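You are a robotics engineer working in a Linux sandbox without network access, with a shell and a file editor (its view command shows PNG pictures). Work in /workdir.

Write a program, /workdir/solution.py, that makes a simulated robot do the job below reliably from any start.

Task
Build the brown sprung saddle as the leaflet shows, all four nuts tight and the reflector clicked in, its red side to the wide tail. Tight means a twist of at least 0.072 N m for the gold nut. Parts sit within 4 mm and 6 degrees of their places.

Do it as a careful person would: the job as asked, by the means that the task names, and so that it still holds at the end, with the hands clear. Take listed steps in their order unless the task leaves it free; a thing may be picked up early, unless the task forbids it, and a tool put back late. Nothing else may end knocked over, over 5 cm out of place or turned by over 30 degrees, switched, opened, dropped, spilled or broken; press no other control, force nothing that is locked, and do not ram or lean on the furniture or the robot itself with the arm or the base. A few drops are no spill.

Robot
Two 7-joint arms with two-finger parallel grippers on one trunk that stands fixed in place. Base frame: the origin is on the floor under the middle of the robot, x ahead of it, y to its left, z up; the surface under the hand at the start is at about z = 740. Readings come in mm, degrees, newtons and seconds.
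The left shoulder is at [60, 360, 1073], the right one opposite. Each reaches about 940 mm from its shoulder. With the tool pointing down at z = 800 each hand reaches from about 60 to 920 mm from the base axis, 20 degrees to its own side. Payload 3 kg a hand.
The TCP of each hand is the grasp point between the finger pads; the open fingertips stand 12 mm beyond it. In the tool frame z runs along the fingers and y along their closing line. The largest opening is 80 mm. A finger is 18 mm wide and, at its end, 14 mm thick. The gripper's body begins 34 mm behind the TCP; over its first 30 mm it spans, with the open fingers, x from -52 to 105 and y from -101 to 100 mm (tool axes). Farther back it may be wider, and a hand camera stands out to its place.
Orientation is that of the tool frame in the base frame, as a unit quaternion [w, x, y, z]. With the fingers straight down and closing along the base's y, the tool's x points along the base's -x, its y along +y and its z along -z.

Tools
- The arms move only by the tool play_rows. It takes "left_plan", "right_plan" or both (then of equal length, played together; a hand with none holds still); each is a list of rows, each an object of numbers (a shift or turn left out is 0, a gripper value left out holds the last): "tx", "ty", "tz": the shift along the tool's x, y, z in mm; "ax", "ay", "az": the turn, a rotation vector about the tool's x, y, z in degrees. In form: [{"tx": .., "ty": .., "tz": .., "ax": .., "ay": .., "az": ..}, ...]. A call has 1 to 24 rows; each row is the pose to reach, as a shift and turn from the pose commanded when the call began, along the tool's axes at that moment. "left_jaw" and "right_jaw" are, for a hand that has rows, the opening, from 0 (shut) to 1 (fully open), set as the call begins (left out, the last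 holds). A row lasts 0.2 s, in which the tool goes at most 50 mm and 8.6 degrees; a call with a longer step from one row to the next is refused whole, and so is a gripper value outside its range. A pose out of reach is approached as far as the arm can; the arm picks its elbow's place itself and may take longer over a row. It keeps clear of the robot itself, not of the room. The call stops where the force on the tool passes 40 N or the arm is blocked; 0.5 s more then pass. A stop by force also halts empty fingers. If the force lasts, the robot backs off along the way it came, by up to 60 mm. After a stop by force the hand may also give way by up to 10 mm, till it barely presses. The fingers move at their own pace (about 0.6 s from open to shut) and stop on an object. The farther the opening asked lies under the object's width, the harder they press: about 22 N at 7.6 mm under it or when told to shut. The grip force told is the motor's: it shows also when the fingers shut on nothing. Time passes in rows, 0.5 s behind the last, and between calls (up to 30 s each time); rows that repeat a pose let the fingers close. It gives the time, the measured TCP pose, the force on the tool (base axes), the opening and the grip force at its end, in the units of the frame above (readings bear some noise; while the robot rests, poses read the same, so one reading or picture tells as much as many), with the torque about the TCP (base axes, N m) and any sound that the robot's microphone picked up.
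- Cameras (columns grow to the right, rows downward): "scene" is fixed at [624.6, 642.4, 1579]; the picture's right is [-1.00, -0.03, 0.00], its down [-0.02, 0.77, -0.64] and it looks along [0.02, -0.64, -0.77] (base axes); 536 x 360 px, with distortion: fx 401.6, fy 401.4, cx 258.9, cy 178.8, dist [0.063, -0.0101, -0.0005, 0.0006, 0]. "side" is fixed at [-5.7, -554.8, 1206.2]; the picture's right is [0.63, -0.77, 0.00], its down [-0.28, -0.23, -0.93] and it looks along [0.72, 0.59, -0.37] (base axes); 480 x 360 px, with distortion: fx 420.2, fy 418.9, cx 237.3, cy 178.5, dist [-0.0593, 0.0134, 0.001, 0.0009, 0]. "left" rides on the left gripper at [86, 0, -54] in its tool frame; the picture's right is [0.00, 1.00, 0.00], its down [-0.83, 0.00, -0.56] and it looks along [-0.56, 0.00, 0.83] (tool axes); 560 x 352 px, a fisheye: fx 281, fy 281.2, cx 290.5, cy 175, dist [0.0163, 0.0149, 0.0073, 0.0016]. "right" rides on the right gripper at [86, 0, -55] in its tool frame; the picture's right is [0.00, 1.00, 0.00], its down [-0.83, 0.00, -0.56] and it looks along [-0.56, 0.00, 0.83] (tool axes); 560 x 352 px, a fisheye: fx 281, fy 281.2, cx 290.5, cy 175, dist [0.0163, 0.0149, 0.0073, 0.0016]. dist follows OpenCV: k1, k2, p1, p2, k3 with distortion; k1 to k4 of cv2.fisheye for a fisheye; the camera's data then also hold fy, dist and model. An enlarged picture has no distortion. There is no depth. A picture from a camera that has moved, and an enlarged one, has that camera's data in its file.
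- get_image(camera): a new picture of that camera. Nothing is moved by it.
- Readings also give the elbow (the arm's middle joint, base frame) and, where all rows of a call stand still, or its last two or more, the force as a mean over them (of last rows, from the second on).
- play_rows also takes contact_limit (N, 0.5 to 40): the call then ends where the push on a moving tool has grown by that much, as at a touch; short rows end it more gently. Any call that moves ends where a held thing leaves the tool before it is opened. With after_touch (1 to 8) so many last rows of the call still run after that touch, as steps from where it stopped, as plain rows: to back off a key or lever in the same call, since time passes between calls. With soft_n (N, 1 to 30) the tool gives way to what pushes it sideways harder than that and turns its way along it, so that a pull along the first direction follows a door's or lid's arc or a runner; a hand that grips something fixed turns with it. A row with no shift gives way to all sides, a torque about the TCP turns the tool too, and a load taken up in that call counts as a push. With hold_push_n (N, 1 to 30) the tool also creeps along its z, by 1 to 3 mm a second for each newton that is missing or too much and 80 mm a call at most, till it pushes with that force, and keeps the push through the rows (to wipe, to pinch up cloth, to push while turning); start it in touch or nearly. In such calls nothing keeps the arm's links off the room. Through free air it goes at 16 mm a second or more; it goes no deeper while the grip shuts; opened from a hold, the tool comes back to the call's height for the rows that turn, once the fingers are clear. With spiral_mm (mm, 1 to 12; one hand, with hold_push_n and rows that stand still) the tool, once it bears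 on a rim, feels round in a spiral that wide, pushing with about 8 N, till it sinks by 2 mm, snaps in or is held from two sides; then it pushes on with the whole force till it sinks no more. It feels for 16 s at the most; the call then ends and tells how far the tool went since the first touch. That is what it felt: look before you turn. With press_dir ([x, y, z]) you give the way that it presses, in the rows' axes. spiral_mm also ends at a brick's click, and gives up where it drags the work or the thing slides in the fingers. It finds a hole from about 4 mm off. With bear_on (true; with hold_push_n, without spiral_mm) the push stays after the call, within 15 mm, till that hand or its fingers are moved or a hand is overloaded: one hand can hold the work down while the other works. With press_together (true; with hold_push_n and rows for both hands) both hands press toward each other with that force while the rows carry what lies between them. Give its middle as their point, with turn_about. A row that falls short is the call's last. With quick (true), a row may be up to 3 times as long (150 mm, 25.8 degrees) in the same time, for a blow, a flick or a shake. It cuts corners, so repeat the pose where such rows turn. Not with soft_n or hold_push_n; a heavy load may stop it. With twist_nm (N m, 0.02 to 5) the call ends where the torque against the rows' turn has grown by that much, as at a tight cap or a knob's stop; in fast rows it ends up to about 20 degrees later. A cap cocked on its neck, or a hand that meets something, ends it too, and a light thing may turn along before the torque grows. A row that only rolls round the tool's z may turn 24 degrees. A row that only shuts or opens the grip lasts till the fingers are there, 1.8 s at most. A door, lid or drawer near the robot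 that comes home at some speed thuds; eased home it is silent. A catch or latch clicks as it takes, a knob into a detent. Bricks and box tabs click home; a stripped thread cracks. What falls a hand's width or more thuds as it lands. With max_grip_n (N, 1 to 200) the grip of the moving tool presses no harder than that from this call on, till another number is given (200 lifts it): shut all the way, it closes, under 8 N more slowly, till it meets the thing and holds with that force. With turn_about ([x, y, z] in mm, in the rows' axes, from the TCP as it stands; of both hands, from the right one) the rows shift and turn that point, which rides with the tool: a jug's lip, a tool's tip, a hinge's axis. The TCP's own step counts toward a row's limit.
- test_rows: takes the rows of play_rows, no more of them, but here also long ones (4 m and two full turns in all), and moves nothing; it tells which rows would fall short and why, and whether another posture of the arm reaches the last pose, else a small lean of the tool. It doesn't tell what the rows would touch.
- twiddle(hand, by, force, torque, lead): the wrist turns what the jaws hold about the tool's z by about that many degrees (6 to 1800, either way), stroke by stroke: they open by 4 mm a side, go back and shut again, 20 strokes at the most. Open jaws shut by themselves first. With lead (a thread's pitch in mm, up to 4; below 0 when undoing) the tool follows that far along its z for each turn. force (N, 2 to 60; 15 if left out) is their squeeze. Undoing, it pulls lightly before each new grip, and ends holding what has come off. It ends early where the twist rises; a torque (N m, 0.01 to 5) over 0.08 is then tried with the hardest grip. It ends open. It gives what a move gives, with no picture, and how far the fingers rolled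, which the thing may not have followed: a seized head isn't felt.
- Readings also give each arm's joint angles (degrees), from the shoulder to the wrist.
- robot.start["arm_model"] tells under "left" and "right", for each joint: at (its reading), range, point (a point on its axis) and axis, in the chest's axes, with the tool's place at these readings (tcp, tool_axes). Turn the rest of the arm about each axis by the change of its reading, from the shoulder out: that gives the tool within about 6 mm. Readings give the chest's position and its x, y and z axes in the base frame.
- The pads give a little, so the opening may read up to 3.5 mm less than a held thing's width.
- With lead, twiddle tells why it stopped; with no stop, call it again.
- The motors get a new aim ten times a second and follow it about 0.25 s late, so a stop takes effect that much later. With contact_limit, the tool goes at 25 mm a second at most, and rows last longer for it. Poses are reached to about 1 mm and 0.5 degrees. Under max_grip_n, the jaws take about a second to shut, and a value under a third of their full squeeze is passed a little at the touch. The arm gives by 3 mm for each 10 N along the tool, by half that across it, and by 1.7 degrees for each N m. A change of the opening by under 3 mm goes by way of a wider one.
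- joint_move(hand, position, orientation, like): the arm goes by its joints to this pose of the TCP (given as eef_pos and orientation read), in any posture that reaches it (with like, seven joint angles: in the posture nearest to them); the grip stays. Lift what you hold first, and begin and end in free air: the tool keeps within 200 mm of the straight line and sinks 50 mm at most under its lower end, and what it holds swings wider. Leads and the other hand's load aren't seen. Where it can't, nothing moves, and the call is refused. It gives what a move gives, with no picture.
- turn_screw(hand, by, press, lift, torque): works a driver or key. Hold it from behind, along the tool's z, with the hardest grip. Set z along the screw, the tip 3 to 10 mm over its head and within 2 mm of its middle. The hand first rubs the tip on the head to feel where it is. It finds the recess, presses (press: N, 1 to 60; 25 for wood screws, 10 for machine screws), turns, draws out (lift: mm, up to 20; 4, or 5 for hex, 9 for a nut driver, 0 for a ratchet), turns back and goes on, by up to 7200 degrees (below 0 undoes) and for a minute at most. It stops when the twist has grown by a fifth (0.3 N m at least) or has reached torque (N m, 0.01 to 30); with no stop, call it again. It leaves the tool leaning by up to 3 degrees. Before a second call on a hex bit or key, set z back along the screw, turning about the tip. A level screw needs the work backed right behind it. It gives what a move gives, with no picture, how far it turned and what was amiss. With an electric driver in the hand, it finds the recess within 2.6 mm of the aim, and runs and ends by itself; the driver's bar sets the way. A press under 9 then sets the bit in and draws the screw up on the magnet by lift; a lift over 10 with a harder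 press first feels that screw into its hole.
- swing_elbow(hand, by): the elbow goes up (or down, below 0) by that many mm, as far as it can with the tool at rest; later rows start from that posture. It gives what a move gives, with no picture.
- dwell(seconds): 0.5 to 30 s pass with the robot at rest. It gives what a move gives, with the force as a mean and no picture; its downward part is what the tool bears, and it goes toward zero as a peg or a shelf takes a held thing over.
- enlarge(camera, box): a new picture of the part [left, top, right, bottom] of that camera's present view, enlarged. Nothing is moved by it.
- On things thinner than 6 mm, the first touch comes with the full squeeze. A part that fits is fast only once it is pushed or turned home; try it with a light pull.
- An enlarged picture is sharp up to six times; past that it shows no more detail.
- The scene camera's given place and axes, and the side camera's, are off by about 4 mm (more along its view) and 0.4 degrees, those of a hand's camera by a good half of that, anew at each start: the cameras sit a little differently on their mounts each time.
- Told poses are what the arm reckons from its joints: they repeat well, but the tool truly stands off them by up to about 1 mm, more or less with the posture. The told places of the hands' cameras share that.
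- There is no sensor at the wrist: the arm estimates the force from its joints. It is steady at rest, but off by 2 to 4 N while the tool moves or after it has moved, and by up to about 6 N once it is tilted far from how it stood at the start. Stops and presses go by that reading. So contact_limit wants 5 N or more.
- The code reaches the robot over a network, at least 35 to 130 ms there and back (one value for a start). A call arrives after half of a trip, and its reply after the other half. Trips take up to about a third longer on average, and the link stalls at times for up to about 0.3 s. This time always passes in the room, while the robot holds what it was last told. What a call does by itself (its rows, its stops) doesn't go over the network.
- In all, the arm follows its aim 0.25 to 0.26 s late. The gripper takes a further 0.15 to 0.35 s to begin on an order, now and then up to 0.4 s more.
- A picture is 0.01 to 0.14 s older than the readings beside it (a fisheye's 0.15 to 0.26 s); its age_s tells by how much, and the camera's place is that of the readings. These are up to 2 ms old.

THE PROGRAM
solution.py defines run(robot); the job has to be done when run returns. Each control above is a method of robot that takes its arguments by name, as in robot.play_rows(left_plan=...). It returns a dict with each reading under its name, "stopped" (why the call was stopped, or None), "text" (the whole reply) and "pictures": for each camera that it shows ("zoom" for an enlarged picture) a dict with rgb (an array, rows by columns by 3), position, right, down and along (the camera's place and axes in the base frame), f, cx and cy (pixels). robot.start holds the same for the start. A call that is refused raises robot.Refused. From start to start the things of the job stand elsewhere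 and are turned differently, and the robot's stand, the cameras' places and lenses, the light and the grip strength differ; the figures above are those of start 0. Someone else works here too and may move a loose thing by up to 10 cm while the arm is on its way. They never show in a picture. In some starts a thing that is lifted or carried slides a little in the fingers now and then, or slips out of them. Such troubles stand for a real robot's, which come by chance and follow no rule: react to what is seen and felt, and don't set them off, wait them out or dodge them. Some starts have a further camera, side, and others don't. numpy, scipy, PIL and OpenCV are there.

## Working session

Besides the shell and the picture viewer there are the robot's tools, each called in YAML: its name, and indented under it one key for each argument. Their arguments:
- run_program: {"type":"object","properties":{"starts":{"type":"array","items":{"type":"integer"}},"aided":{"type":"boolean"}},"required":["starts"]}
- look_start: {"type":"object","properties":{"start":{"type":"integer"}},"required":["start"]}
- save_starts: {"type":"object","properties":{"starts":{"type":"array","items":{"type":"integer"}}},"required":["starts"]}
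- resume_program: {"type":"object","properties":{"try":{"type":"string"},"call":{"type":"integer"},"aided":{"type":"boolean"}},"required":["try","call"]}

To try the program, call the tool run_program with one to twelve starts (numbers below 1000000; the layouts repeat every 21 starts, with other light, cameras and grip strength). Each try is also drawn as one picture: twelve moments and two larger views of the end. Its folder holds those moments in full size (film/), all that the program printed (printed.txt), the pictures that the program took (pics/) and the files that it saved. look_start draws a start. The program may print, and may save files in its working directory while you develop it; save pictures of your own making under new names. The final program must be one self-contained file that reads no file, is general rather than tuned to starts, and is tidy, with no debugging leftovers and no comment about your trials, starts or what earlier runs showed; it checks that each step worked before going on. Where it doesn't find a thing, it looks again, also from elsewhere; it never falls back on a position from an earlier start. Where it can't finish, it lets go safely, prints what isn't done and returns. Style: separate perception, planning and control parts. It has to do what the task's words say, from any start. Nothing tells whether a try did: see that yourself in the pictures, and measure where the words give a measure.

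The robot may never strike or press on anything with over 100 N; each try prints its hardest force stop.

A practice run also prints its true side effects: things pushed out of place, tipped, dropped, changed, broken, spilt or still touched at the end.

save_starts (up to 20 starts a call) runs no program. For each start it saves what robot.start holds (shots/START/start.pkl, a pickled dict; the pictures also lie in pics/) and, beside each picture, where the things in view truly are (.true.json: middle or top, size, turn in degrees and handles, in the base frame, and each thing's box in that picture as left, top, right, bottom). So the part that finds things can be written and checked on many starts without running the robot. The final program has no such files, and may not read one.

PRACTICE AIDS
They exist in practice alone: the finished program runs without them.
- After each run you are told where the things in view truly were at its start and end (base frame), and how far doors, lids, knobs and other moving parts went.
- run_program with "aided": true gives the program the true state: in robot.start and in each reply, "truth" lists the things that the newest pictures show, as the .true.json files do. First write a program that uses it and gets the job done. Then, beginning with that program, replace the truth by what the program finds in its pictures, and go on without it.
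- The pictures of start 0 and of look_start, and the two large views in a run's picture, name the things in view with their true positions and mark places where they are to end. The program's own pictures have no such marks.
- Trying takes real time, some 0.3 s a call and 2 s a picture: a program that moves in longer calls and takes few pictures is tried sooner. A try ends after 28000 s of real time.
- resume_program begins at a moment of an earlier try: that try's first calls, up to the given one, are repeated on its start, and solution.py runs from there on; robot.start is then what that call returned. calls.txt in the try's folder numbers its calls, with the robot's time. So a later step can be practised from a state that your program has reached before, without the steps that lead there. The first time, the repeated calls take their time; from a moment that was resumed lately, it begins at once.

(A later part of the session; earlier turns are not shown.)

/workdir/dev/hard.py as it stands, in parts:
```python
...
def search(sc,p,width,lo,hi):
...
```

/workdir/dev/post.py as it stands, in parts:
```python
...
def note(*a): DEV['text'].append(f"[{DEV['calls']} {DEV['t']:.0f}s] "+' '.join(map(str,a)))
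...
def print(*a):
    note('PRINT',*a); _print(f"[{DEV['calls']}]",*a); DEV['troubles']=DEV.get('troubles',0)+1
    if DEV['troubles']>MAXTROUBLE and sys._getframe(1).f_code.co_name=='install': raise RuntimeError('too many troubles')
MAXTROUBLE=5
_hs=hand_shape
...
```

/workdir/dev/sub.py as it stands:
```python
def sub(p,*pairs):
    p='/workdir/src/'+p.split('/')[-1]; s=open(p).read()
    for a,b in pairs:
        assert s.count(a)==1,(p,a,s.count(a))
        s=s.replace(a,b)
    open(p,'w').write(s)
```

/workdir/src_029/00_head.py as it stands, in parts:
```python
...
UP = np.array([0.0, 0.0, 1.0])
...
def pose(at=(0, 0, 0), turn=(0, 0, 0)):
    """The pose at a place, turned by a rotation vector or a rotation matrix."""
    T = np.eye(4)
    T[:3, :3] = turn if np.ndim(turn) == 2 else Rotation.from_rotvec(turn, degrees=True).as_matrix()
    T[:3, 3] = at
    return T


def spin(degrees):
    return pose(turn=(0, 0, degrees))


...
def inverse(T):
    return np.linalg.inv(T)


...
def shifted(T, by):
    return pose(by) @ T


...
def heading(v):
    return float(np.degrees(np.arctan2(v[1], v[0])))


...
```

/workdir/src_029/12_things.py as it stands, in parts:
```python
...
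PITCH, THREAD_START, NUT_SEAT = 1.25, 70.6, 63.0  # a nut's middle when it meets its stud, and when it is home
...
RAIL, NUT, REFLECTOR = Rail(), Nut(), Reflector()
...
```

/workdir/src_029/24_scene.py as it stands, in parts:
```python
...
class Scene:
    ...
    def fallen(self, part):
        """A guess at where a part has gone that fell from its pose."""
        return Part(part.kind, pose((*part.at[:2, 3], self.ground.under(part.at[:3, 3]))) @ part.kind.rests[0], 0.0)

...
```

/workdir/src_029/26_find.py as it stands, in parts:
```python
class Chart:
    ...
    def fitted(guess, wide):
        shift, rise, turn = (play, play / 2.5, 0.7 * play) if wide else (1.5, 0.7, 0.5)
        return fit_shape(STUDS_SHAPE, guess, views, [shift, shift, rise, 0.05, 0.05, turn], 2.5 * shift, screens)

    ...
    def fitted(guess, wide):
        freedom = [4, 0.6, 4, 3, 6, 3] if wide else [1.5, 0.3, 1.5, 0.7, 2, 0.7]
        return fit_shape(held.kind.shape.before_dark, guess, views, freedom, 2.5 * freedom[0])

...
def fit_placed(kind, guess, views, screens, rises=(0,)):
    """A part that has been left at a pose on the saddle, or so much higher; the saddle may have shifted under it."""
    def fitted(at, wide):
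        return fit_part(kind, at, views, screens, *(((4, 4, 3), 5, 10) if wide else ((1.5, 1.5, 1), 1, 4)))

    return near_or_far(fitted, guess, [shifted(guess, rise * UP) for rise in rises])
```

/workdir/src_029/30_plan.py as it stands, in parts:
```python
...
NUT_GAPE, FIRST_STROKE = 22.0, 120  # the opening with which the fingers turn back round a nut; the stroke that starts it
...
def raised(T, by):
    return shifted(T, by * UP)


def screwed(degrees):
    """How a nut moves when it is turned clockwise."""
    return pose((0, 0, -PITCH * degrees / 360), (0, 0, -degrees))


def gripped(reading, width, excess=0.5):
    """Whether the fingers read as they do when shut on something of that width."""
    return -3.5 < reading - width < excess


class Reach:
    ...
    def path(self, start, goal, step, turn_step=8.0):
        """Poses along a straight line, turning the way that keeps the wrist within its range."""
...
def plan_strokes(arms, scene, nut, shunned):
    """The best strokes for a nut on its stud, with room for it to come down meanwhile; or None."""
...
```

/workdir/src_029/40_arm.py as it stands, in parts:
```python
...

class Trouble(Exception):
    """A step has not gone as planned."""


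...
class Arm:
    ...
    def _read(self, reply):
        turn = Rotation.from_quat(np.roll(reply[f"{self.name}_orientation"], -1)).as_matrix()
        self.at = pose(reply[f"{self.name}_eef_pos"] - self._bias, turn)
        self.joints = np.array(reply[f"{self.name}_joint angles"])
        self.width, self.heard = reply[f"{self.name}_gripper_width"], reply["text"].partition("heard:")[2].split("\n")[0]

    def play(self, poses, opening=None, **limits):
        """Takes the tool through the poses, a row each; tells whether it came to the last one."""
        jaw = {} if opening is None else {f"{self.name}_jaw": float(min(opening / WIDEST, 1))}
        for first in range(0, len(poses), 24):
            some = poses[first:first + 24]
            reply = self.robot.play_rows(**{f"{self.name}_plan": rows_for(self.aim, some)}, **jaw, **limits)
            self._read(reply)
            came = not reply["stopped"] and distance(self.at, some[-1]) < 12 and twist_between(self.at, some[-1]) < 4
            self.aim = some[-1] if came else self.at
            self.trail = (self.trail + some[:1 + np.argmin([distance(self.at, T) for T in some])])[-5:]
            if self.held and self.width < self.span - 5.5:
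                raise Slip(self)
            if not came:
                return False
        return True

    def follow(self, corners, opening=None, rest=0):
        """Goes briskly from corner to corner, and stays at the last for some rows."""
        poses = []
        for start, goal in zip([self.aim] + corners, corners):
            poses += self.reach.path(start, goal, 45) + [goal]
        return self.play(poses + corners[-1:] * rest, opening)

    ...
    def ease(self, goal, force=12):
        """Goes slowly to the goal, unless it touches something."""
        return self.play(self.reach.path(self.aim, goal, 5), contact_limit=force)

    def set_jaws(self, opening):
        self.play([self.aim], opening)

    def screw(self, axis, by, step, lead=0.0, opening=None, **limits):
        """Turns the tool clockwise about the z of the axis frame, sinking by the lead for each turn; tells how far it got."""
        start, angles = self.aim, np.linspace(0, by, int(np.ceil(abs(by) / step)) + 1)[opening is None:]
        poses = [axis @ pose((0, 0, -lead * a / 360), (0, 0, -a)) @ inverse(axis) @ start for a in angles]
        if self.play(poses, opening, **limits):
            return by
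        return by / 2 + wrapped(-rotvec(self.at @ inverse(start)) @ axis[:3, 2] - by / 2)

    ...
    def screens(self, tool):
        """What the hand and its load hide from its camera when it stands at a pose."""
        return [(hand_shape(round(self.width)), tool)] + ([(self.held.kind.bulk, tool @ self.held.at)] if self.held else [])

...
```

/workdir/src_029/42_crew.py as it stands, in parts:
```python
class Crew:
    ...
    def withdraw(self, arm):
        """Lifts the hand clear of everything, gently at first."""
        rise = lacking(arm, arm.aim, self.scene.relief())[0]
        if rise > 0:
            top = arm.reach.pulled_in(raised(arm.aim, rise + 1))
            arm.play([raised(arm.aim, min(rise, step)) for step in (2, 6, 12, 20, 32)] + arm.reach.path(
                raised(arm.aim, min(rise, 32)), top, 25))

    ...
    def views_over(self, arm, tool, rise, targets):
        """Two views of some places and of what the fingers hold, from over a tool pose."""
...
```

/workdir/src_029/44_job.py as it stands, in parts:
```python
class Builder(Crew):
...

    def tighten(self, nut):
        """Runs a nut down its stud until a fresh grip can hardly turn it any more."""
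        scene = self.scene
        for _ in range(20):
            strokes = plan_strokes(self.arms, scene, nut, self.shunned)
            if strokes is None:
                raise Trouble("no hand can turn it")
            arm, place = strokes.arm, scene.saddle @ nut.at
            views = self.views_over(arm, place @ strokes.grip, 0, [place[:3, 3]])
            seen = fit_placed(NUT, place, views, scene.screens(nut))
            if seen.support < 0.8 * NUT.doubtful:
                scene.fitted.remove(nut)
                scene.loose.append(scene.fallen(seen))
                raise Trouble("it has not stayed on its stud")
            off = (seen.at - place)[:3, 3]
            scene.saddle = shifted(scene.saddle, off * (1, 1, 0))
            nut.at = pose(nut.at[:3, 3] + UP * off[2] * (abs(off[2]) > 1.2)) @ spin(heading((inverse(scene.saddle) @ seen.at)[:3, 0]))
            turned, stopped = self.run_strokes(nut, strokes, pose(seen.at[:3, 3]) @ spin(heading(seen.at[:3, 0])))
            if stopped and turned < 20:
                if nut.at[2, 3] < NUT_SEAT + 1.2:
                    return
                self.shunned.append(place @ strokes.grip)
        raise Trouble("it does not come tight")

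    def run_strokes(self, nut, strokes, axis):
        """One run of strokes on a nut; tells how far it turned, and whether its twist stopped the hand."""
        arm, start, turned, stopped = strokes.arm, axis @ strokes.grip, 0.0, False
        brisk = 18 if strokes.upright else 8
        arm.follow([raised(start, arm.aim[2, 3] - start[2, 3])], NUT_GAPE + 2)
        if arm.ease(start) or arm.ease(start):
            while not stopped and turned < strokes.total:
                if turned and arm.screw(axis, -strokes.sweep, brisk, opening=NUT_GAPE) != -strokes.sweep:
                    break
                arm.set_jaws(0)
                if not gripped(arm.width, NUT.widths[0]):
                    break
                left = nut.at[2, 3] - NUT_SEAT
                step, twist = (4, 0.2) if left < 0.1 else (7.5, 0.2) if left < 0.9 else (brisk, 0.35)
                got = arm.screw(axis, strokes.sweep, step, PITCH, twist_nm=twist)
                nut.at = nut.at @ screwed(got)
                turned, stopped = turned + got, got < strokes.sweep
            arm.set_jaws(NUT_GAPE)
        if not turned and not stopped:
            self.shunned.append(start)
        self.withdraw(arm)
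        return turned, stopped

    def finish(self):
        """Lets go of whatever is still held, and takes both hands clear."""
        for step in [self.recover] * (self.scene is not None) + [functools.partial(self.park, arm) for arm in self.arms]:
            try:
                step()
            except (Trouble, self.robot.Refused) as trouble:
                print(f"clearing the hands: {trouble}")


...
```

```bash
cd /workdir && cat dev/sub.py && python3 - <<'E'
import sys; sys.path.insert(0,'dev')
from sub import sub
sub('40_arm.py',
('''        self.width, self.heard = reply[f"{self.name}_gripper_width"], reply["text"].partition("heard:")[2].split("\\n")[0]
''','''        self.width, self.stop = reply[f"{self.name}_gripper_width"], reply.get("stopped") or ""
        self.heard = reply["text"].partition("heard:")[2].split("\\n")[0]
'''),
('came = not reply["stopped"] and','came = not self.stop and'))
sub('44_job.py',
('''        """Runs a nut down its stud until a fresh grip can hardly turn it any more."""
        scene = self.scene
        for _ in range(20):
''','''        """Runs a nut down its stud until it has resisted two fresh grips in a row."""
        scene, refusals = self.scene, 0
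        for _ in range(24):
'''),
('''            turned, stopped = self.run_strokes(nut, strokes, pose(seen.at[:3, 3]) @ spin(heading(seen.at[:3, 0])))
            if stopped and turned < 20:
                if nut.at[2, 3] < NUT_SEAT + 1.2:
                    return
                self.shunned.append(place @ strokes.grip)
''','''            turned, resisted = self.run_strokes(nut, strokes, pose(seen.at[:3, 3]) @ spin(heading(seen.at[:3, 0])))
            if turned > 20:
                refusals = 0
            elif resisted and nut.at[2, 3] < NUT_SEAT + 1.2:
                refusals += 1
            else:
                self.shunned.append(place @ strokes.grip)
            if refusals == 2:
                return
'''),
('''        arm, start, turned, stopped = strokes.arm, axis @ strokes.grip, 0.0, False
''','''        arm, start, turned, stopped, resisted = strokes.arm, axis @ strokes.grip, 0.0, False, False
'''),
('(4, 0.2) if left < 0.1 else (7.5, 0.2) if left < 0.9','(4, SNUG) if left < 0.1 else (7.5, SNUG) if left < 0.9'),
('''                turned, stopped = turned + got, got < strokes.sweep
            arm.set_jaws(NUT_GAPE)
        if not turned and not stopped:
            self.shunned.append(start)
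        self.withdraw(arm)
        return turned, stopped
''','''                turned, stopped, resisted = turned + got, got < strokes.sweep, "torque" in arm.stop
            arm.set_jaws(NUT_GAPE)
        self.withdraw(arm)
        return turned, resisted
'''))
sub('40_arm.py',('''class Trouble(Exception):''','''SNUG = 0.26  # a nut's last twist in N m: well over what is asked, so that the reading's noise cannot feign it


class Trouble(Exception):'''))
E
cat > dev/x_twist.py <<'E'
def EXTRA(self):
    global SNUG
    nuts=[p for p in self.scene.fitted if p.kind is NUT]
    for SNUG in (0.26,0.32):
        for nut in nuts:
            note('---- twist',SNUG,nut.at[:3,3])
            self.tighten(nut)
    raise RuntimeError('done')
E
sed -n 1,12p src/40_arm.py; grep -n "def plan_strokes" -A45 src/30_plan.py; python3 dev/build.py dev max=14 resume=runs/029_start58:876 extra=dev/x_twist.py
```

```text
def sub(p,*pairs):
    p='/workdir/src/'+p.split('/')[-1]; s=open(p).read()
    for a,b in pairs:
        assert s.count(a)==1,(p,a,s.count(a))
        s=s.replace(a,b)
    open(p,'w').write(s)


# ======================================================================================================================
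# Control
# ======================================================================================================================

SNUG = 0.26  # a nut's last twist in N m: well over what is asked, so that the reading's noise cannot feign it


class Trouble(Exception):
    """A step has not gone as planned."""

406:def plan_strokes(arms, scene, nut, shunned):
407-    """The best strokes for a nut on its stud, with room for it to come down meanwhile; or None."""
408-    turns, options, relief = np.arange(0, -360, -5), [], scene.firm_relief(nut)
409-    descent = np.clip(nut.at[2, 3] - NUT_SEAT, 0, 2 * PITCH)
410-    for arm, lean, (height, shallow) in itertools.product(arms, both_ways(7, 14, 21), ((-0.9, 0), (0.3, 1.2))):
411-        grips_ = np.array([grip_pose(turn, lean, height) for turn in turns])
412-        tools = scene.saddle @ nut.at @ grips_
413-        costs = arm.reach.strain(tools) + distaste(tools, shunned)
414-        costs += NEVER * (headroom(arm.reach, tools, relief, 14, NUT_GAPE) < descent)
415-        for first, sweep in itertools.product(range(0, len(turns), 12), (30, 60, 120, 180)):
416-            worst = np.roll(costs, -first)[:sweep // 5 + 1].max()
417-            cost = worst + 240 / sweep + 4 * (sweep < 60) + shallow + abs(lean) / 5 + 2 * arm.parked + arm.reach.effort(arm.aim, tools[first]) / 3
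418-            options.append(Strokes(arm, grips_[first], sweep, lean == 0, cost))
419-    best = min(options, key=lambda strokes: strokes.cost)
420-    return best if best.cost < NEVER else None
421-
422-
423-def survey_poses(reach, board, round_):
424-    """Poses from which one arm looks over its half of the work place; each round looks from elsewhere."""
425-    rounds = [[(-190, 230, 210, 0), (-60, 250, 210, 0), (70, 210, 210, 0)],
426-              [(120, 70, 230, 80), (110, 300, 200, 80), (-110, 320, 200, 80), (-120, 40, 230, 80)],
427-              [(-230, 60, 250, 0), (-150, 400, 230, 0), (60, 400, 230, 0), (130, 60, 260, 0)]]
428-    return [reach.pulled_in(board @ pose((x, reach.side * y, z), (0, 0, -reach.side * turn)) @ DOWN, 700)
429-            for x, y, z, turn in rounds[round_ % len(rounds)]]
2258 lines
```

```bash
cd /workdir && python3 - <<'E'
import sys; sys.path.insert(0,'dev')
from sub import sub
sub('44_job.py',
('''            turned, resisted = self.run_strokes(nut, strokes, pose(seen.at[:3, 3]) @ spin(heading(seen.at[:3, 0])))
''','''            axis = pose(seen.at[:3, 3]) @ spin(heading(seen.at[:3, 0]))
            turned, resisted = self.run_strokes(nut, strokes, axis)
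'''),
('self.shunned.append(place @ strokes.grip)','self.shunned.append(axis @ strokes.grip)'))
E
grep -n "def distaste" -A10 src/30_plan.py; grep -n "class Strokes" -A12 src/30_plan.py;  python3 dev/build.py dev max=14 resume=runs/029_start58:876 extra=dev/x_twist.py
```

```text
147:def distaste(tools, shunned):
148-    """The cost of each tool pose for being like those that have come to nothing."""
149-    costs = np.zeros(len(tools))
150-    for failed in shunned:
151-        alike = np.einsum("nij,ij->n", tools[:, :3, :3], failed[:3, :3]) > 2.8
152-        costs += 5 * (alike & (np.linalg.norm(tools[:, :3, 3] - failed[:3, 3], axis=1) < 25))
153-    return costs
154-
155-
156-def pose_costs(arm, tools, widths, relief, shunned=(), steepest=0.22):
157-    """The cost of standing at each tool pose round a part of that width, with room to open the fingers."""
398:class Strokes:
399-    """A run of equal strokes that turn a nut clockwise, each from the same grip."""
400-
401-    def __init__(self, arm, grip, sweep, upright, cost):
402-        self.arm, self.grip, self.sweep, self.upright, self.cost = arm, grip, sweep, upright, cost
403-        self.total = sweep if sweep % 60 else min(720, 6 * sweep)  # a short stroke leaves the flats elsewhere
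404-
405-
406-def plan_strokes(arms, scene, nut, shunned):
407-    """The best strokes for a nut on its stud, with room for it to come down meanwhile; or None."""
408-    turns, options, relief = np.arange(0, -360, -5), [], scene.firm_relief(nut)
409-    descent = np.clip(nut.at[2, 3] - NUT_SEAT, 0, 2 * PITCH)
410-    for arm, lean, (height, shallow) in itertools.product(arms, both_ways(7, 14, 21), ((-0.9, 0), (0.3, 1.2))):
2259 lines
```

resume_program:
  try: "029_start58"
  call: 876

```text
start 58: the program ran to its end; ended at 2498 s after 379 calls; force stops 0; side effects: none; picture: runs/030_start58/film.png
truly, at the start (base frame, mm): wide coil spring middle [469.0, 129.0, 775.0], turned 92.0 degrees; large spring cap middle [485.0, 57.0, 758.0], turned -99.0 degrees; wide coil spring middle [353.0, 166.0, 768.0], turned 174.0 degrees; large spring cap middle [429.0, 251.0, 758.0], turned -145.0 degrees; slim coil spring middle [643.0, -399.0, 775.0], turned 173.0 degrees; small spring cap middle [404.0, -325.0, 758.0], turned -35.0 degrees; slim coil spring middle [548.0, -420.0, 775.0], turned -31.0 degrees; small spring cap middle [425.0, -446.0, 758.0], turned 133.0 degrees; rail frame middle [615.0, 145.0, 770.0], turned -90.0 degrees; gold nut middle [550.0, -290.0, 768.0], turned -90.0 degrees; gold nut middle [550.0, -345.0, 768.0], turned -73.0 degrees; gold nut middle [602.0, -290.0, 768.0], turned -56.0 degrees; gold nut middle [602.0, -345.0, 768.0], turned -39.0 degrees; tail reflector middle [720.0, -340.0, 760.0], turned 120.0 degrees; brown saddle middle [540.0, -100.0, 825.0], turned -90.0 degrees; saddle work board middle [540.0, -100.0, 777.0], turned -90.0 degrees
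truly, at the end (base frame, mm): wide coil spring middle [486.0, -37.0, 853.0], turned 89.0 degrees; large spring cap middle [472.0, -145.0, 877.0], turned -108.0 degrees; wide coil spring middle [472.0, -145.0, 853.0], turned 168.0 degrees; large spring cap middle [487.0, -37.0, 877.0], turned -145.0 degrees; slim coil spring middle [591.0, -139.0, 853.0], turned 174.0 degrees; small spring cap middle [602.0, -74.0, 877.0], turned -44.0 degrees; slim coil spring middle [601.0, -74.0, 853.0], turned -39.0 degrees; small spring cap middle [592.0, -139.0, 877.0], turned 126.0 degrees; rail frame middle [536.0, -99.0, 892.0], turned -98.0 degrees; gold nut middle [592.0, -139.0, 893.0], turned -77.0 degrees; gold nut middle [487.0, -36.0, 893.0], turned -53.0 degrees; gold nut middle [601.0, -74.0, 893.0], turned -110.0 degrees; gold nut middle [472.0, -145.0, 893.0], turned -19.0 degrees; tail reflector middle [720.0, -340.0, 760.0], turned 120.0 degrees
[1254] it does not come tight
[1255] Not done: wide spring, wide spring, slim spring, slim spring, large cap, large cap, small cap, small cap, rail frame, nut, nut, nut, nut, reflector
calls 1255 time 2498.0
```

```bash
cd /workdir && grep -E "twist 0|screw|PRINT|plan_strokes" runs/030_start58/dev.txt | grep -v reply | cut -c1-150 | head -150
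```

```text
[878 0s] ---- twist 0.26 [-60.   55.   62.2]
[878 0s] #0 plan_strokes/tighten 0s nut z 62.24 sweep 60 cost 6.8 right lean 7 turn 111 str 445
[886 1770s]    screw 60 step 4 got 60 T -0.04 F [-3.0, -4.1, 0.0] w 12.4 off [ 0.1 -0.2  0.5]
[889 1778s]    screw 60 step 4 got 22 T 0.08 F [0.0, 0.2, -0.7] w 13.9 off [0. 0. 0.]
[891 1781s] #2 plan_strokes/tighten 0s nut z 61.96 sweep 60 cost 9.2 right lean 0 turn 152 str 445
[899 1794s]    screw 60 step 7.5 got 60 T 0.04 F [-0.7, -1.1, 2.5] w 12.4 off [-0.  -0.1  0.2]
[902 1802s]    screw 60 step 4 got 60 T 0.0 F [0.4, -0.3, 1.3] w 12.4 off [-0.1  0.3  0.2]
[905 1808s]    screw 60 step 4 got 60 T -0.04 F [0.6, -0.3, 0.5] w 12.4 off [ 0.2 -0.1  0.3]
[908 1816s]    screw 60 step 4 got 60 T -0.04 F [0.0, -0.6, -0.2] w 12.4 off [-0.   0.2 -0. ]
[911 1824s]    screw 60 step 4 got 60 T -0.11 F [-0.3, -0.3, 0.2] w 12.4 off [-0.   0.3  0.1]
[914 1830s]    screw 60 step 4 got 60 T -0.06 F [-1.3, -1.1, 1.6] w 12.4 off [-0.1  0.1  0.3]
[916 1834s] #4 plan_strokes/tighten 0s nut z 62.01 sweep 60 cost 6.6 right lean 7 turn 113 str 452
[924 1844s]    screw 60 step 4 got 9 T 0.14 F [-0.9, 0.2, 0.5] w 12.8 off [0. 0. 0.]
[926 1847s] #6 plan_strokes/tighten 0s nut z 61.98 sweep 60 cost 6.6 right lean 7 turn 102 str 457
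[934 1860s]    screw 60 step 4 got 60 T 0.02 F [-0.6, -0.9, 0.4] w 12.4 off [0.4 0.3 0.3]
[937 1869s]    screw 60 step 4 got 60 T -0.21 F [-0.7, -1.6, -1.1] w 12.4 off [0.2 0.2 0.7]
[940 1878s]    screw 60 step 4 got 60 T 0.01 F [-3.1, -0.9, 2.5] w 12.4 off [0.2 0.2 0.8]
[943 1886s]    screw 60 step 4 got 60 T 0.11 F [-0.9, -0.7, 0.1] w 12.4 off [0.1 0.4 0.5]
[946 1891s]    screw 60 step 4 got 5 T 0.06 F [-1.5, -1.6, 1.8] w 12.6 off [0. 0. 0.]
[948 1894s] #8 plan_strokes/tighten 0s nut z 61.13 sweep 60 cost 9.2 right lean 0 turn 164 str 445
[956 1910s]    screw 60 step 4 got 60 T 0.06 F [0.6, -1.4, 0.1] w 12.4 off [0.4 0.  0.6]
[959 1917s]    screw 60 step 4 got 60 T 0.0 F [0.1, -0.9, -0.3] w 12.4 off [0.3 0.5 1. ]
[962 1924s]    screw 60 step 4 got 60 T -0.09 F [-0.6, -0.6, -0.2] w 12.4 off [0.1 0.  0.2]
[965 1929s]    screw 60 step 4 got 17 T 0.09 F [-1.2, -1.3, 0.3] w 13.7 off [0. 0. 0.]
[967 1932s] #10 plan_strokes/tighten 0s nut z 60.44 sweep 60 cost 10.2 right lean 0 turn 151 str 446
[975 1946s]    screw 60 step 4 got 60 T 0.16 F [0.2, -1.4, 1.3] w 12.4 off [ 0.4  0.5 -0. ]
[978 1953s]    screw 60 step 4 got 60 T -0.02 F [-0.5, -0.9, 0.6] w 12.4 off [0.6 0.7 0.5]
[981 1960s]    screw 60 step 4 got 60 T 0.18 F [1.0, -0.1, 1.5] w 12.4 off [0.6 0.7 0.3]
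[984 1968s]    screw 60 step 4 got 60 T 0.16 F [-0.5, -1.2, 0.2] w 12.4 off [0.4 0.9 0.3]
[987 1975s]    screw 60 step 4 got 60 T 0.1 F [0.7, -0.7, 1.0] w 12.4 off [0.3 0.9 0.6]
[990 1980s]    screw 60 step 4 got 9 T 0.21 F [1.4, -0.7, 0.7] w 13.2 off [0. 0. 0.]
[992 1983s] #12 plan_strokes/tighten 0s nut z 61.28 sweep 60 cost 9.0 right lean 0 turn 155 str 446
[1000 1998s]    screw 60 step 4 got 60 T 0.15 F [-0.2, -1.2, 0.7] w 12.4 off [ 0.6 -0.2  0.2]
[1003 2005s]    screw 60 step 4 got 60 T 0.16 F [-1.5, -1.6, 0.9] w 12.4 off [ 0.3 -0.3  0.3]
[1006 2012s]    screw 60 step 4 got 60 T -0.06 F [-2.4, -2.2, 1.9] w 12.4 off [ 0.6 -0.1 -0. ]
[1009 2020s]    screw 60 step 4 got 60 T 0.2 F [-1.5, -1.4, 0.2] w 12.4 off [ 0.3 -0.2  0.6]
[1012 2028s]    screw 60 step 4 got 60 T 0.02 F [-2.6, -2.2, 2.0] w 12.4 off [0.6 0.3 0.4]
[1015 2035s]    screw 60 step 4 got 60 T 0.02 F [0.0, -1.7, 4.1] w 12.4 off [0.7 0.  0.6]
[1017 2038s] #14 plan_strokes/tighten 0s nut z 60.03 sweep 60 cost 10.4 right lean 0 turn 164 str 446
[1025 2050s]    screw 60 step 4 got 7 T 0.17 F [-1.4, -1.8, 1.4] w 12.6 off [0. 0. 0.]
[1027 2053s] #16 plan_strokes/tighten 0s nut z 62.61 sweep 60 cost 9.0 right lean 0 turn 156 str 447
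[1035 2067s]    screw 60 step 4 got 60 T 0.05 F [-0.7, -2.2, 0.2] w 12.4 off [-0.2 -0.1  0.1]
[1038 2071s]    screw 60 step 4 got 2 T 0.17 F [-0.2, -1.6, -0.1] w 12.4 off [0. 0. 0.]
[1040 2074s] #18 plan_strokes/tighten 0s nut z 62.40 sweep 60 cost 6.8 right lean 7 turn 100 str 460
[1048 2086s]    screw 60 step 4 got 4 T 0.35 F [-1.7, -1.6, 1.9] w 12.6 off [0. 0. 0.]
[1050 2090s] #20 plan_strokes/tighten 0s nut z 62.38 sweep 60 cost 6.6 right lean 7 turn 99 str 460
[1058 2103s]    screw 60 step 4 got 60 T -0.2 F [-1.4, -2.5, 1.2] w 12.4 off [-0.3 -0.1  0.4]
[1061 2113s]    screw 60 step 4 got 60 T 0.2 F [-3.0, -2.7, 2.0] w 12.4 off [ 0.  -0.   0.5]
[1064 2122s]    screw 60 step 4 got 60 T -0.07 F [-3.4, 0.1, -0.6] w 12.4 off [-0.2  0.2  0.4]
[1067 2130s]    screw 60 step 4 got 60 T -0.05 F [-4.3, 0.0, -0.2] w 12.4 off [-0.3 -0.1  1.1]
[1070 2138s]    screw 60 step 4 got 60 T -0.05 F [-3.2, -0.5, 1.4] w 12.4 off [-0.4 -0.1  0.9]
[1073 2144s]    screw 60 step 4 got 10 T 0.07 F [-0.7, -1.1, 0.0] w 12.8 off [0. 0. 0.]
[1075 2147s] #22 plan_strokes/tighten 0s nut z 61.31 sweep 60 cost 9.2 right lean 0 turn 153 str 447
[1083 2162s]    screw 60 step 4 got 60 T -0.2 F [-2.0, -1.1, 1.4] w 12.4 off [ 0.  -0.2  0.6]
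[1086 2169s]    screw 60 step 4 got 27 T 0.01 F [-2.2, -1.9, 1.5] w 14.1 off [0. 0. 0.]
[1088 2172s] #24 plan_strokes/tighten 0s nut z 62.42 sweep 120 cost 7.2 right lean 0 turn 193 str 447
[1097 2185s] #26 plan_strokes/tighten 0s nut z 62.42 sweep 60 cost 9.2 right lean 0 turn 134 str 447
[1106 2199s] #28 plan_strokes/tighten 0s nut z 62.42 sweep 60 cost 11.5 left lean 21 turn -47 str 425
[1118 2226s] #30 plan_strokes/tighten 0s nut z 62.42 sweep 60 cost 9.4 left lean 21 turn -45 str 580
[1126 2239s]    screw 60 step 4 got 60 T 0.17 F [-0.7, 0.4, 1.3] w 12.6 off [ 0.9 -0.3  0.6]
[1129 2247s]    screw 60 step 4 got 60 T 0.16 F [0.6, 0.8, 0.0] w 12.6 off [ 0.7 -0.3  0.4]
[1132 2255s]    screw 60 step 4 got 60 T 0.1 F [-1.0, -0.3, 1.7] w 12.4 off [0.7 0.4 0.2]
[1135 2264s]    screw 60 step 4 got 60 T 0.05 F [-1.3, 0.9, 0.4] w 12.4 off [0.6 0.4 0.6]
[1138 2271s]    screw 60 step 4 got 60 T 0.05 F [-1.3, -0.1, 1.9] w 12.4 off [0.5 0.2 0.8]
[1141 2280s]    screw 60 step 4 got 60 T 0.12 F [-0.7, -0.6, -0.6] w 12.4 off [0.6 0.1 0.5]
[1143 2283s] #32 plan_strokes/tighten 0s nut z 61.17 sweep 60 cost 16.4 right lean 0 turn 156 str 448
[1152 2301s]    screw 60 step 7.5 got 60 T 0.03 F [-0.9, -0.5, 0.8] w 12.4 off [-0.1  0.3  0.4]
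[1155 2310s]    screw 60 step 4 got 60 T -0.02 F [-3.1, -3.7, 1.2] w 12.4 off [0.2 0.2 0.4]
[1158 2317s]    screw 60 step 4 got 60 T -0.18 F [-0.8, -1.7, 1.2] w 12.4 off [ 0.2 -0.1  0.4]
[1161 2326s]    screw 60 step 4 got 60 T 0.03 F [0.5, -1.8, 1.5] w 12.4 off [-0.2  0.2  0.3]
[1164 2330s]    screw 60 step 4 got 3 T 0.07 F [-0.7, -1.9, 1.4] w 12.4 off [0. 0. 0.]
[1166 2333s] #34 plan_strokes/tighten 0s nut z 62.43 sweep 30 cost 13.4 right lean 0 turn 95 str 448
[1174 2347s]    screw 30 step 4 got 30 T -0.18 F [-0.9, -1.7, 0.7] w 14.1 off [ 0.2  0.4 -0.3]
[1176 2350s] #36 plan_strokes/tighten 0s nut z 62.33 sweep 60 cost 10.1 left lean 14 turn -52 str 550
[1186 2367s] #38 plan_strokes/tighten 0s nut z 62.33 sweep 60 cost 14.4 left lean 21 turn -50 str 426
[1195 2380s] #40 plan_strokes/tighten 0s nut z 62.33 sweep 120 cost 14.5 right lean 0 turn 190 str 449
[1206 2401s] #42 plan_strokes/tighten 0s nut z 62.33 sweep 60 cost 14.6 right lean 21 turn 131 str 449
[1214 2415s]    screw 60 step 4 got 60 T 0.23 F [0.1, 0.6, 0.8] w 12.4 off [0.1 0.1 0.4]
[1217 2422s]    screw 60 step 4 got 60 T 0.07 F [1.1, 2.2, 0.9] w 12.4 off [-0.1  0.4  0.7]
[1220 2430s]    screw 60 step 4 got 60 T 0.03 F [-2.6, -0.4, 3.2] w 12.4 off [0.3 0.3 0.6]
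[1223 2438s]    screw 60 step 4 got 60 T 0.1 F [0.1, -0.2, 1.2] w 12.4 off [0.2 0.  0.7]
[1226 2445s]    screw 60 step 4 got 60 T 0.07 F [-0.2, 0.4, 0.5] w 12.4 off [-0.   0.4  1. ]
[1229 2453s]    screw 60 step 4 got 60 T 0.16 F [0.6, 2.6, 0.3] w 12.4 off [-0.2  0.6  0.8]
[1231 2456s] #44 plan_strokes/tighten 0s nut z 61.08 sweep 60 cost 14.2 right lean 0 turn 157 str 449
[1239 2468s]    screw 60 step 4 got 4 T 0.21 F [-0.4, -1.0, 1.1] w 12.6 off [0. 0. 0.]
[1241 2471s] #46 plan_strokes/tighten 0s nut z 62.65 sweep 60 cost 14.0 right lean 0 turn 154 str 449
[1249 2485s]    screw 60 step 4 got 60 T -0.15 F [-0.5, -1.1, 0.1] w 12.4 off [-0.   0.2 -0. ]
[1252 2490s]    screw 60 step 4 got 11 T 0.07 F [-1.8, -1.7, 0.5] w 13.2 off [0. 0. 0.]
[1254 2493s] PRINT it does not come tight
[1255 2498s] PRINT Not done: wide spring, wide spring, slim spring, slim spring, large cap, large cap, small cap, small cap, rail frame, nut, nut, nut
```

```bash
cd /workdir && cat > dev/tight2.py <<'E'
import sys,re,glob
for f in sorted(glob.glob(f'runs/{sys.argv[1]}_*/dev.txt')):
    out=[];cur=None;w0=0;G=0
    for l in open(f):
        if '=========' in l or '---- twist' in l:
            if cur: out.append(' '.join(cur))
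            cur=[] if ' nut ' in l or '----' in l else None
        m=re.search(r'jaws (\S+) grip (\S+)',l)
        if m: w0=float(m[1]); G=m[2]
        m=re.search(r'screw (\d+) step (\S+) got (\S+) T (\S+) .* w (\S+) off',l)
        if m and cur is not None:
            d=float(m[5])-w0
            if m[1]!=m[3] or abs(d)>0.05: cur.append((f'{m[3]}!' if m[1]!=m[3] else m[1])+f'({d:+.1f})')
            elif m[2] in('4','7.5'): cur.append('.')
    if cur: out.append(' '.join(cur))
    print(f.split('/')[1][9:],'G',G,'w',w0,':',' | '.join(out))
E
python3 dev/tight2.py 029; echo; python3 dev/tight2.py 028; echo; python3 dev/tight2.py 030; grep -h "jaws" runs/029_start58/dev.txt | awk '{print $4}' | sort | uniq -c | sort -k1 -n -r | head
```

```text
46 G 23.6 w 55.5 : . . . 43!(+0.9) . 3!(+0.0) 4!(+0.0) | . 44!(+0.6) 4!(+0.0) | . . . 18!(+0.6) 3!(+0.0) | . . 43!(+0.0) 39!(+0.0) . 5!(+0.0) 4!(+0.0)
47 G 28.9 w 55.5 : . 40!(+0.0) 3!(+0.0) | 72!(+0.0) 9!(+0.0) | . . . 34!(+0.0) 8!(+0.0) | . . . 49!(+0.4) 7!(+0.4)
48 G 41.1 w 55.1 : 120(-0.4) 110!(+0.4) 1!(+0.4) | 110!(+0.0) 11!(+0.0) | . . . 42!(+0.0) 3!(+0.0) | 25!(+0.0) . 36!(+0.0) . . 7!(+0.0) 4!(+0.0)
54 G 41.6 w 55.4 : 72!(+0.0) 5!(+0.0) | 120(-0.1) 132!(+0.0) 4!(+0.0) | . . . 19!(+0.0) 2!(+0.0) | . . . 60(+0.1) 15!(-0.1) 1!(+0.0)
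55 G 38.7 w 55.4 : 120(-0.1) 180(-0.1) . . . 34!(+0.1) 2!(+0.0) | 180(-0.1) . 70!(+0.0) 3!(+0.0) | 60(-0.1) . . 60(+0.1) 10!(+0.0) 4!(+0.1) | 60(-0.1) 60(-0.1) . . 20!(+0.0) . 11!(+0.0) 2!(+0.1)
56 G 36.8 w 55.4 : 86!(+0.0) 8!(+0.0) | . 14!(+0.0) 1!(+0.0) | 88!(+0.0) . . . . . . . . . . 35!(+0.0) 3!(+0.0) | . . . . . . . . . . 39!(+0.0) 2!(+0.0)
58 G 22.6 w 55.6 : 180(+1.7) . . 3!(+0.0) 4!(+0.2) | . 17!(+0.0) 25!(+0.0) 13!(+0.2) | . . . 60(+1.7) 60(+0.2) . 4!(+0.0) . 3!(+0.0) 6!(+0.2) | . . . . 12!(+0.8) 25!(+1.7) 16!(+1.0)
60 G 23.9 w 55.4 : 112!(+1.5) 3!(+0.0) | 71!(+0.0) 20!(+0.0) 65!(+0.0) 2!(+0.0) | . . 27!(+0.0) 25!(+0.0) 30!(+0.0) 3!(+0.0) | . . . . . . . . . . 48!(+0.0) 3!(+0.0)
61 G 28.2 w 55.7 : . . . 24!(+0.0) 4!(+0.0) | 130!(+0.3) 1!(+0.0) | . . 42!(+0.0) 10!(+0.0) | . . . 41!(+0.1) 15!(+0.0)
62 G 23.4 w 55.7 : . . . 60(+1.7) 4!(+0.0) | 77!(+0.0) 3!(+0.0) | . . . 20!(+0.3) 7!(+0.3) | . . . 13!(+0.0) 5!(+0.0)
63 G 34.9 w 56.5 : 39!(+0.0) 37!(+0.0) 29!(+0.2) 3!(+0.0) | 115!(+0.0) 14!(+0.0) | . . 54!(+0.0) 12!(+0.0) | . . . 58!(+0.0) 13!(+0.0)
78 G 34.4 w 55.5 : . 37!(+0.0) 1!(+0.0) | 103!(+0.0) 2!(+0.0) | . . . 49!(+0.0) 3!(+0.0) | . . . 59!(+0.0) 1!(+0.0)

20 G 37.8 w 55.5 : 56!(+0.0) 3!(+0.0) | 180(-0.2) 180(+0.2) 36!(+0.0) 7!(+0.0) | 60(-0.2) . . 20!(+0.0) 4!(+0.0) | 60(-0.2) . . . . 5!(+0.0) 5!(+0.0)
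42 G 0 w 0 : 
43 G 26.6 w 55.4 : . 34!(+0.0) 1!(+0.0) | 180(+1.1) . 17!(+1.1) 8!(+0.5) | . . 49!(+0.0) 19!(+0.0) | . . . 16!(+0.0) 1!(+0.0)
44 G 22.4 w 55.6 : . 44!(+0.0) 55!(+0.0) 13!(+0.4) | 114!(+0.4) 19!(+0.0) | 60(-0.4) 60(-0.4) . . . . 3!(+0.0) 3!(+0.0) | . . . 41!(+0.0) 14!(+0.0)
45 G 26.2 w 55.7 : 120(-0.3) . 26!(+0.0) 6!(+0.0) | 68!(+0.0) 45!(+0.3) 3!(+0.0) | . . 53!(+0.0) 18!(+0.0) | . . . 25!(+0.0) 4!(+0.0)
49 G 28.2 w 55.7 : . 10!(+0.0) 23!(+0.0) 3!(+0.0) | 62!(+0.0) 30!(+0.0) 102!(+0.0) 13!(+0.9) | . . 13!(+0.0) 46!(+0.0) 28!(+0.3) 2!(+0.0) | . . . 56!(+0.0) 8!(+0.0)
50 G 35.0 w 55.4 : . 30!(+0.0) 2!(+0.0) | 93!(+0.0) 16!(+0.0) | . . . 59!(+0.0) 12!(+0.0) | . . . 30!(+0.2) 5!(+0.0)
51 G 24.6 w 55.7 : 96!(+0.3) 2!(+0.3) | . 68!(+1.6) 3!(+0.3) | . . 36!(+0.0) 7!(+0.0) | . . . 20!(+0.3) 10!(+0.6)
52 G 44.0 w 55.4 : 83!(+0.0) 21!(+0.0) 1!(+0.0) | 112!(+0.0) 19!(+0.0) | . . . 28!(+0.2) 1!(+0.0) | 60(-0.2) . . . . 9!(+0.0)
53 G 37.0 w 55.5 : 88!(+0.0) 7!(+0.0) | . 37!(+0.0) 7!(+0.0) | 84!(+0.0) 60(-0.1) . . . 2!(+0.0) 54!(+0.1) 2!(+0.0) | 100!(+0.0) 60(+0.1) 60(+0.1) 60(+0.1) 60(+0.1) 60(-0.1) 60(-0.1) 60(-0.1) 60(-0.1) 60(-0.1) 60(-0.1) 60(-0.1) 60(-0.1) 60(+0.1) 60(-0.1) 60(-0.1) 60(+0.2) 8!(+0.2) 1!(+0.1)
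57 G 24.7 w 41.0 : 
59 G 34.1 w 55.1 : 88!(+0.0) 4!(+0.0) | . 70!(+0.0) 3!(+0.0) | 60(-0.1) 32!(+0.0) . . 20!(+0.0) 57!(+0.1) 3!(+0.1) | . . . . 5!(+0.0) 3!(+0.1)

58 G 22.6 w 12.4 : . 22!(+1.5) . . . . . . 9!(+0.4) . . . . 5!(+0.2) . . . 17!(+1.3) 60(-0.2) . . . . 9!(+0.8) . . . . . . 7!(+0.4) . 2!(+0.0) 4!(+0.2) . . . 60(+0.2) . 10!(+0.4) . 27!(+1.7) . . 60(-0.2) 60(-0.2) . . 60(+0.2) . . . 3!(+0.0) 30(+1.7) . . . . . . 4!(+0.2) . 11!(+0.8)
    103 12.4
      9 12.2
      3 13.9
      2 55.6
      2 48.1
      2 33.6
      2 14.1
      1 42.0
      1 41.2
      1 40.9
```

```bash
cd /workdir && grep -n "def gripped" -A5 src/*.py; grep -n "NUT_GAPE *=\|NUT_GAPE," src/30_plan.py | head -3; python3 - <<'E'
import sys,re; sys.path.insert(0,'dev')
from sub import sub
p='/workdir/src/44_job.py'; s=open(p).read()
a=s.index('    def tighten(self, nut):'); b=s.index('    def finish(self):')
s=s[:a]+'''    def tighten(self, nut):
        """Runs a nut down its stud; once it is low, each run of strokes is followed by a test with a fresh grip."""
        testing = False
        for _ in range(24):
            strokes = plan_strokes(self.arms, self.scene, nut, self.shunned)
            if strokes is None:
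                raise Trouble("no hand can turn it")
            arm, axis = strokes.arm, self.sight_nut(nut, strokes)
            start, low, turned, tight = axis @ strokes.grip, nut.at[2, 3] < NUT_SEAT + 1.2, 0.0, False
            testing &= low
            arm.follow([raised(start, arm.aim[2, 3] - start[2, 3])], NUT_GAPE + 2)
            if arm.ease(start) or arm.ease(start):
                turned, tight = self.test_nut(nut, arm, axis) if testing else (self.run_strokes(nut, strokes, axis), False)
                arm.set_jaws(NUT_GAPE)
            self.withdraw(arm)
            if tight:
                return
            if turned < 20 and (testing or not low):
                self.shunned.append(start)
            testing = not testing
        raise Trouble("it does not come tight")

    def sight_nut(self, nut, strokes):
        """Looks at a nut on its stud; returns its upright pose."""
        scene, place = self.scene, self.scene.saddle @ nut.at
        views = self.views_over(strokes.arm, place @ strokes.grip, 0, [place[:3, 3]])
        seen = fit_placed(NUT, place, views, scene.screens(nut))
        if seen.support < 0.8 * NUT.doubtful:
            scene.fitted.remove(nut)
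            scene.loose.append(scene.fallen(seen))
            raise Trouble("it has not stayed on its stud")
        off = (seen.at - place)[:3, 3]
        scene.saddle = shifted(scene.saddle, off * (1, 1, 0))
        nut.at = pose(nut.at[:3, 3] + UP * off[2] * (abs(off[2]) > 1.2)) @ spin(heading((inverse(scene.saddle) @ seen.at)[:3, 0]))
        return pose(seen.at[:3, 3]) @ spin(heading(seen.at[:3, 0]))

    @staticmethod
    def run_strokes(nut, strokes, axis):
        """Turns a nut stroke by stroke, until the run is over or the twist rises; tells how far it got."""
        arm, turned, stopped = strokes.arm, 0.0, False
        brisk = 18 if strokes.upright else 8
        while not stopped and turned < strokes.total:
            if turned and arm.screw(axis, -strokes.sweep, brisk, opening=NUT_GAPE) != -strokes.sweep:
                break
            arm.set_jaws(0)
            if not gripped(arm.width, NUT.widths[0]):
                break
            left = nut.at[2, 3] - NUT_SEAT
            step, twist = (4, 0.2) if left < 0.1 else (7.5, 0.2) if left < 0.9 else (brisk, FIRM_TWIST)
            got = arm.screw(axis, strokes.sweep, step, PITCH, twist_nm=twist)
            nut.at = nut.at @ screwed(got)
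            turned, stopped = turned + got, got < strokes.sweep
        return turned

    @staticmethod
    def test_nut(nut, arm, axis):
        """Gives a nut a short stroke; tells how far the hand got, and whether the nut is tight.

        The twist that is asked is lost in the reading's noise. So the nut has to stop the hand with a firm twist, or else
        force the fingers apart with its corners, which takes about 0.15 N m against a grip of 22 N.
        """
        arm.set_jaws(0)
        width = arm.width
        if not gripped(width, NUT.widths[0]):
            return 0.0, False
        got = arm.screw(axis, 24, 3, PITCH, twist_nm=FIRM_TWIST)
        nut.at = nut.at @ screwed(got)
        return got, "torque" in arm.stop or arm.width > width + 0.5

'''+s[b:]
open(p,'w').write(s)
sub('40_arm.py',("SNUG = 0.26  # a nut's last twist in N m: well over what is asked, so that the reading's noise cannot feign it","FIRM_TWIST = 0.35  # in N m; the noise of the torque's reading stays under it"))
E
cat > dev/x_twist.py <<'E'
def EXTRA(self):
    nuts=[p for p in self.scene.fitted if p.kind is NUT]
    nut=nuts[0]
    note('---- twist loosen')
    strokes=plan_strokes(self.arms,self.scene,nut,self.shunned); arm=strokes.arm; axis=self.sight_nut(nut,strokes); start=axis@strokes.grip
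    arm.follow([raised(start, arm.aim[2, 3] - start[2, 3])], NUT_GAPE + 2); arm.ease(start)
    for k in range(3):
        arm.screw(axis,60,15,opening=NUT_GAPE); arm.set_jaws(0); arm.screw(axis,-60,8,PITCH); nut.at=nut.at@screwed(-60)
    arm.set_jaws(NUT_GAPE); self.withdraw(arm)
    for k in range(2):
        note('---- twist test on a loose one')
        strokes=plan_strokes(self.arms,self.scene,nut,self.shunned); arm=strokes.arm; axis=self.sight_nut(nut,strokes); start=axis@strokes.grip
        arm.follow([raised(start, arm.aim[2, 3] - start[2, 3])], NUT_GAPE + 2); arm.ease(start)
        note('RESULT',self.test_nut(nut,arm,axis)); arm.set_jaws(NUT_GAPE); self.withdraw(arm)
    for nut in nuts[:3:2]:
        note('---- twist',nut.at[:3,3]); self.tighten(nut)
    raise RuntimeError('done')
E
sed -i 's/if DEV\[.calls.\]>1700/if DEV["calls"]>CALLMAX/; s/^MAXTROUBLE=5/MAXTROUBLE=5; CALLMAX=1700/' dev/post.py; echo "CALLMAX=876+170" >> dev/x_twist.py
python3 dev/build.py dev max=14 resume=runs/029_start58:876 extra=dev/x_twist.py
```

```text
src/30_plan.py:22:def gripped(reading, width, excess=0.5):
src/30_plan.py-23-    """Whether the fingers read as they do when shut on something of that width."""
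src/30_plan.py-24-    return -3.5 < reading - width < excess
src/30_plan.py-25-
src/30_plan.py-26-
src/30_plan.py-27-class Reach:
9:NUT_GAPE, FIRST_STROKE = 22.0, 120  # the opening with which the fingers turn back round a nut; the stroke that starts it
2288 lines
```

resume_program:
  try: "029_start58"
  call: 876

```text
start 58: the program ran to its end; ended at 1924 s after 105 calls; force stops 0; side effects: none; picture: runs/031_start58/film.png
truly, at the start (base frame, mm): wide coil spring middle [469.0, 129.0, 775.0], turned 92.0 degrees; large spring cap middle [485.0, 57.0, 758.0], turned -99.0 degrees; wide coil spring middle [353.0, 166.0, 768.0], turned 174.0 degrees; large spring cap middle [429.0, 251.0, 758.0], turned -145.0 degrees; slim coil spring middle [643.0, -399.0, 775.0], turned 173.0 degrees; small spring cap middle [404.0, -325.0, 758.0], turned -35.0 degrees; slim coil spring middle [548.0, -420.0, 775.0], turned -31.0 degrees; small spring cap middle [425.0, -446.0, 758.0], turned 133.0 degrees; rail frame middle [615.0, 145.0, 770.0], turned -90.0 degrees; gold nut middle [550.0, -290.0, 768.0], turned -90.0 degrees; gold nut middle [550.0, -345.0, 768.0], turned -73.0 degrees; gold nut middle [602.0, -290.0, 768.0], turned -56.0 degrees; gold nut middle [602.0, -345.0, 768.0], turned -39.0 degrees; tail reflector middle [720.0, -340.0, 760.0], turned 120.0 degrees; brown saddle middle [540.0, -100.0, 825.0], turned -90.0 degrees; saddle work board middle [540.0, -100.0, 777.0], turned -90.0 degrees
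truly, at the end (base frame, mm): wide coil spring middle [485.0, -41.0, 853.0], turned 93.0 degrees; large spring cap middle [479.0, -150.0, 877.0], turned -103.0 degrees; wide coil spring middle [479.0, -150.0, 853.0], turned 172.0 degrees; large spring cap middle [486.0, -41.0, 877.0], turned -141.0 degrees; slim coil spring middle [598.0, -135.0, 853.0], turned 178.0 degrees; small spring cap middle [603.0, -70.0, 877.0], turned -39.0 degrees; slim coil spring middle [602.0, -70.0, 853.0], turned -34.0 degrees; small spring cap middle [598.0, -135.0, 877.0], turned 130.0 degrees; rail frame middle [540.0, -99.0, 892.0], turned -94.0 degrees; gold nut middle [599.0, -136.0, 893.0], turned -73.0 degrees; gold nut middle [486.0, -41.0, 893.0], turned -34.0 degrees; gold nut middle [603.0, -70.0, 893.0], turned -122.0 degrees; gold nut middle [479.0, -150.0, 893.0], turned -15.0 degrees; tail reflector middle [720.0, -340.0, 760.0], turned 120.0 degrees; brown saddle middle [543.0, -99.0, 825.0], turned -93.0 degrees; saddle work board middle [540.0, -100.0, 777.0], turned -90.0 degrees
Traceback (most recent call last):
  File "solution.py", line 2261, in run
    try: _run(Spy(robot))
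         ~~~~^^^^^^^^^^^^
  File "solution.py", line 2114, in run
    builder.find_work()
    ~~~~~~~~~~~~~~~~~^^
  File "solution.py", line 2252, in find_work
    if EXTRA: EXTRA(self)
              ~~~~~^^^^^^
  File "solution.py", line 2286, in EXTRA
    raise RuntimeError('done')
RuntimeError: done

calls 981 time 1923.5
```

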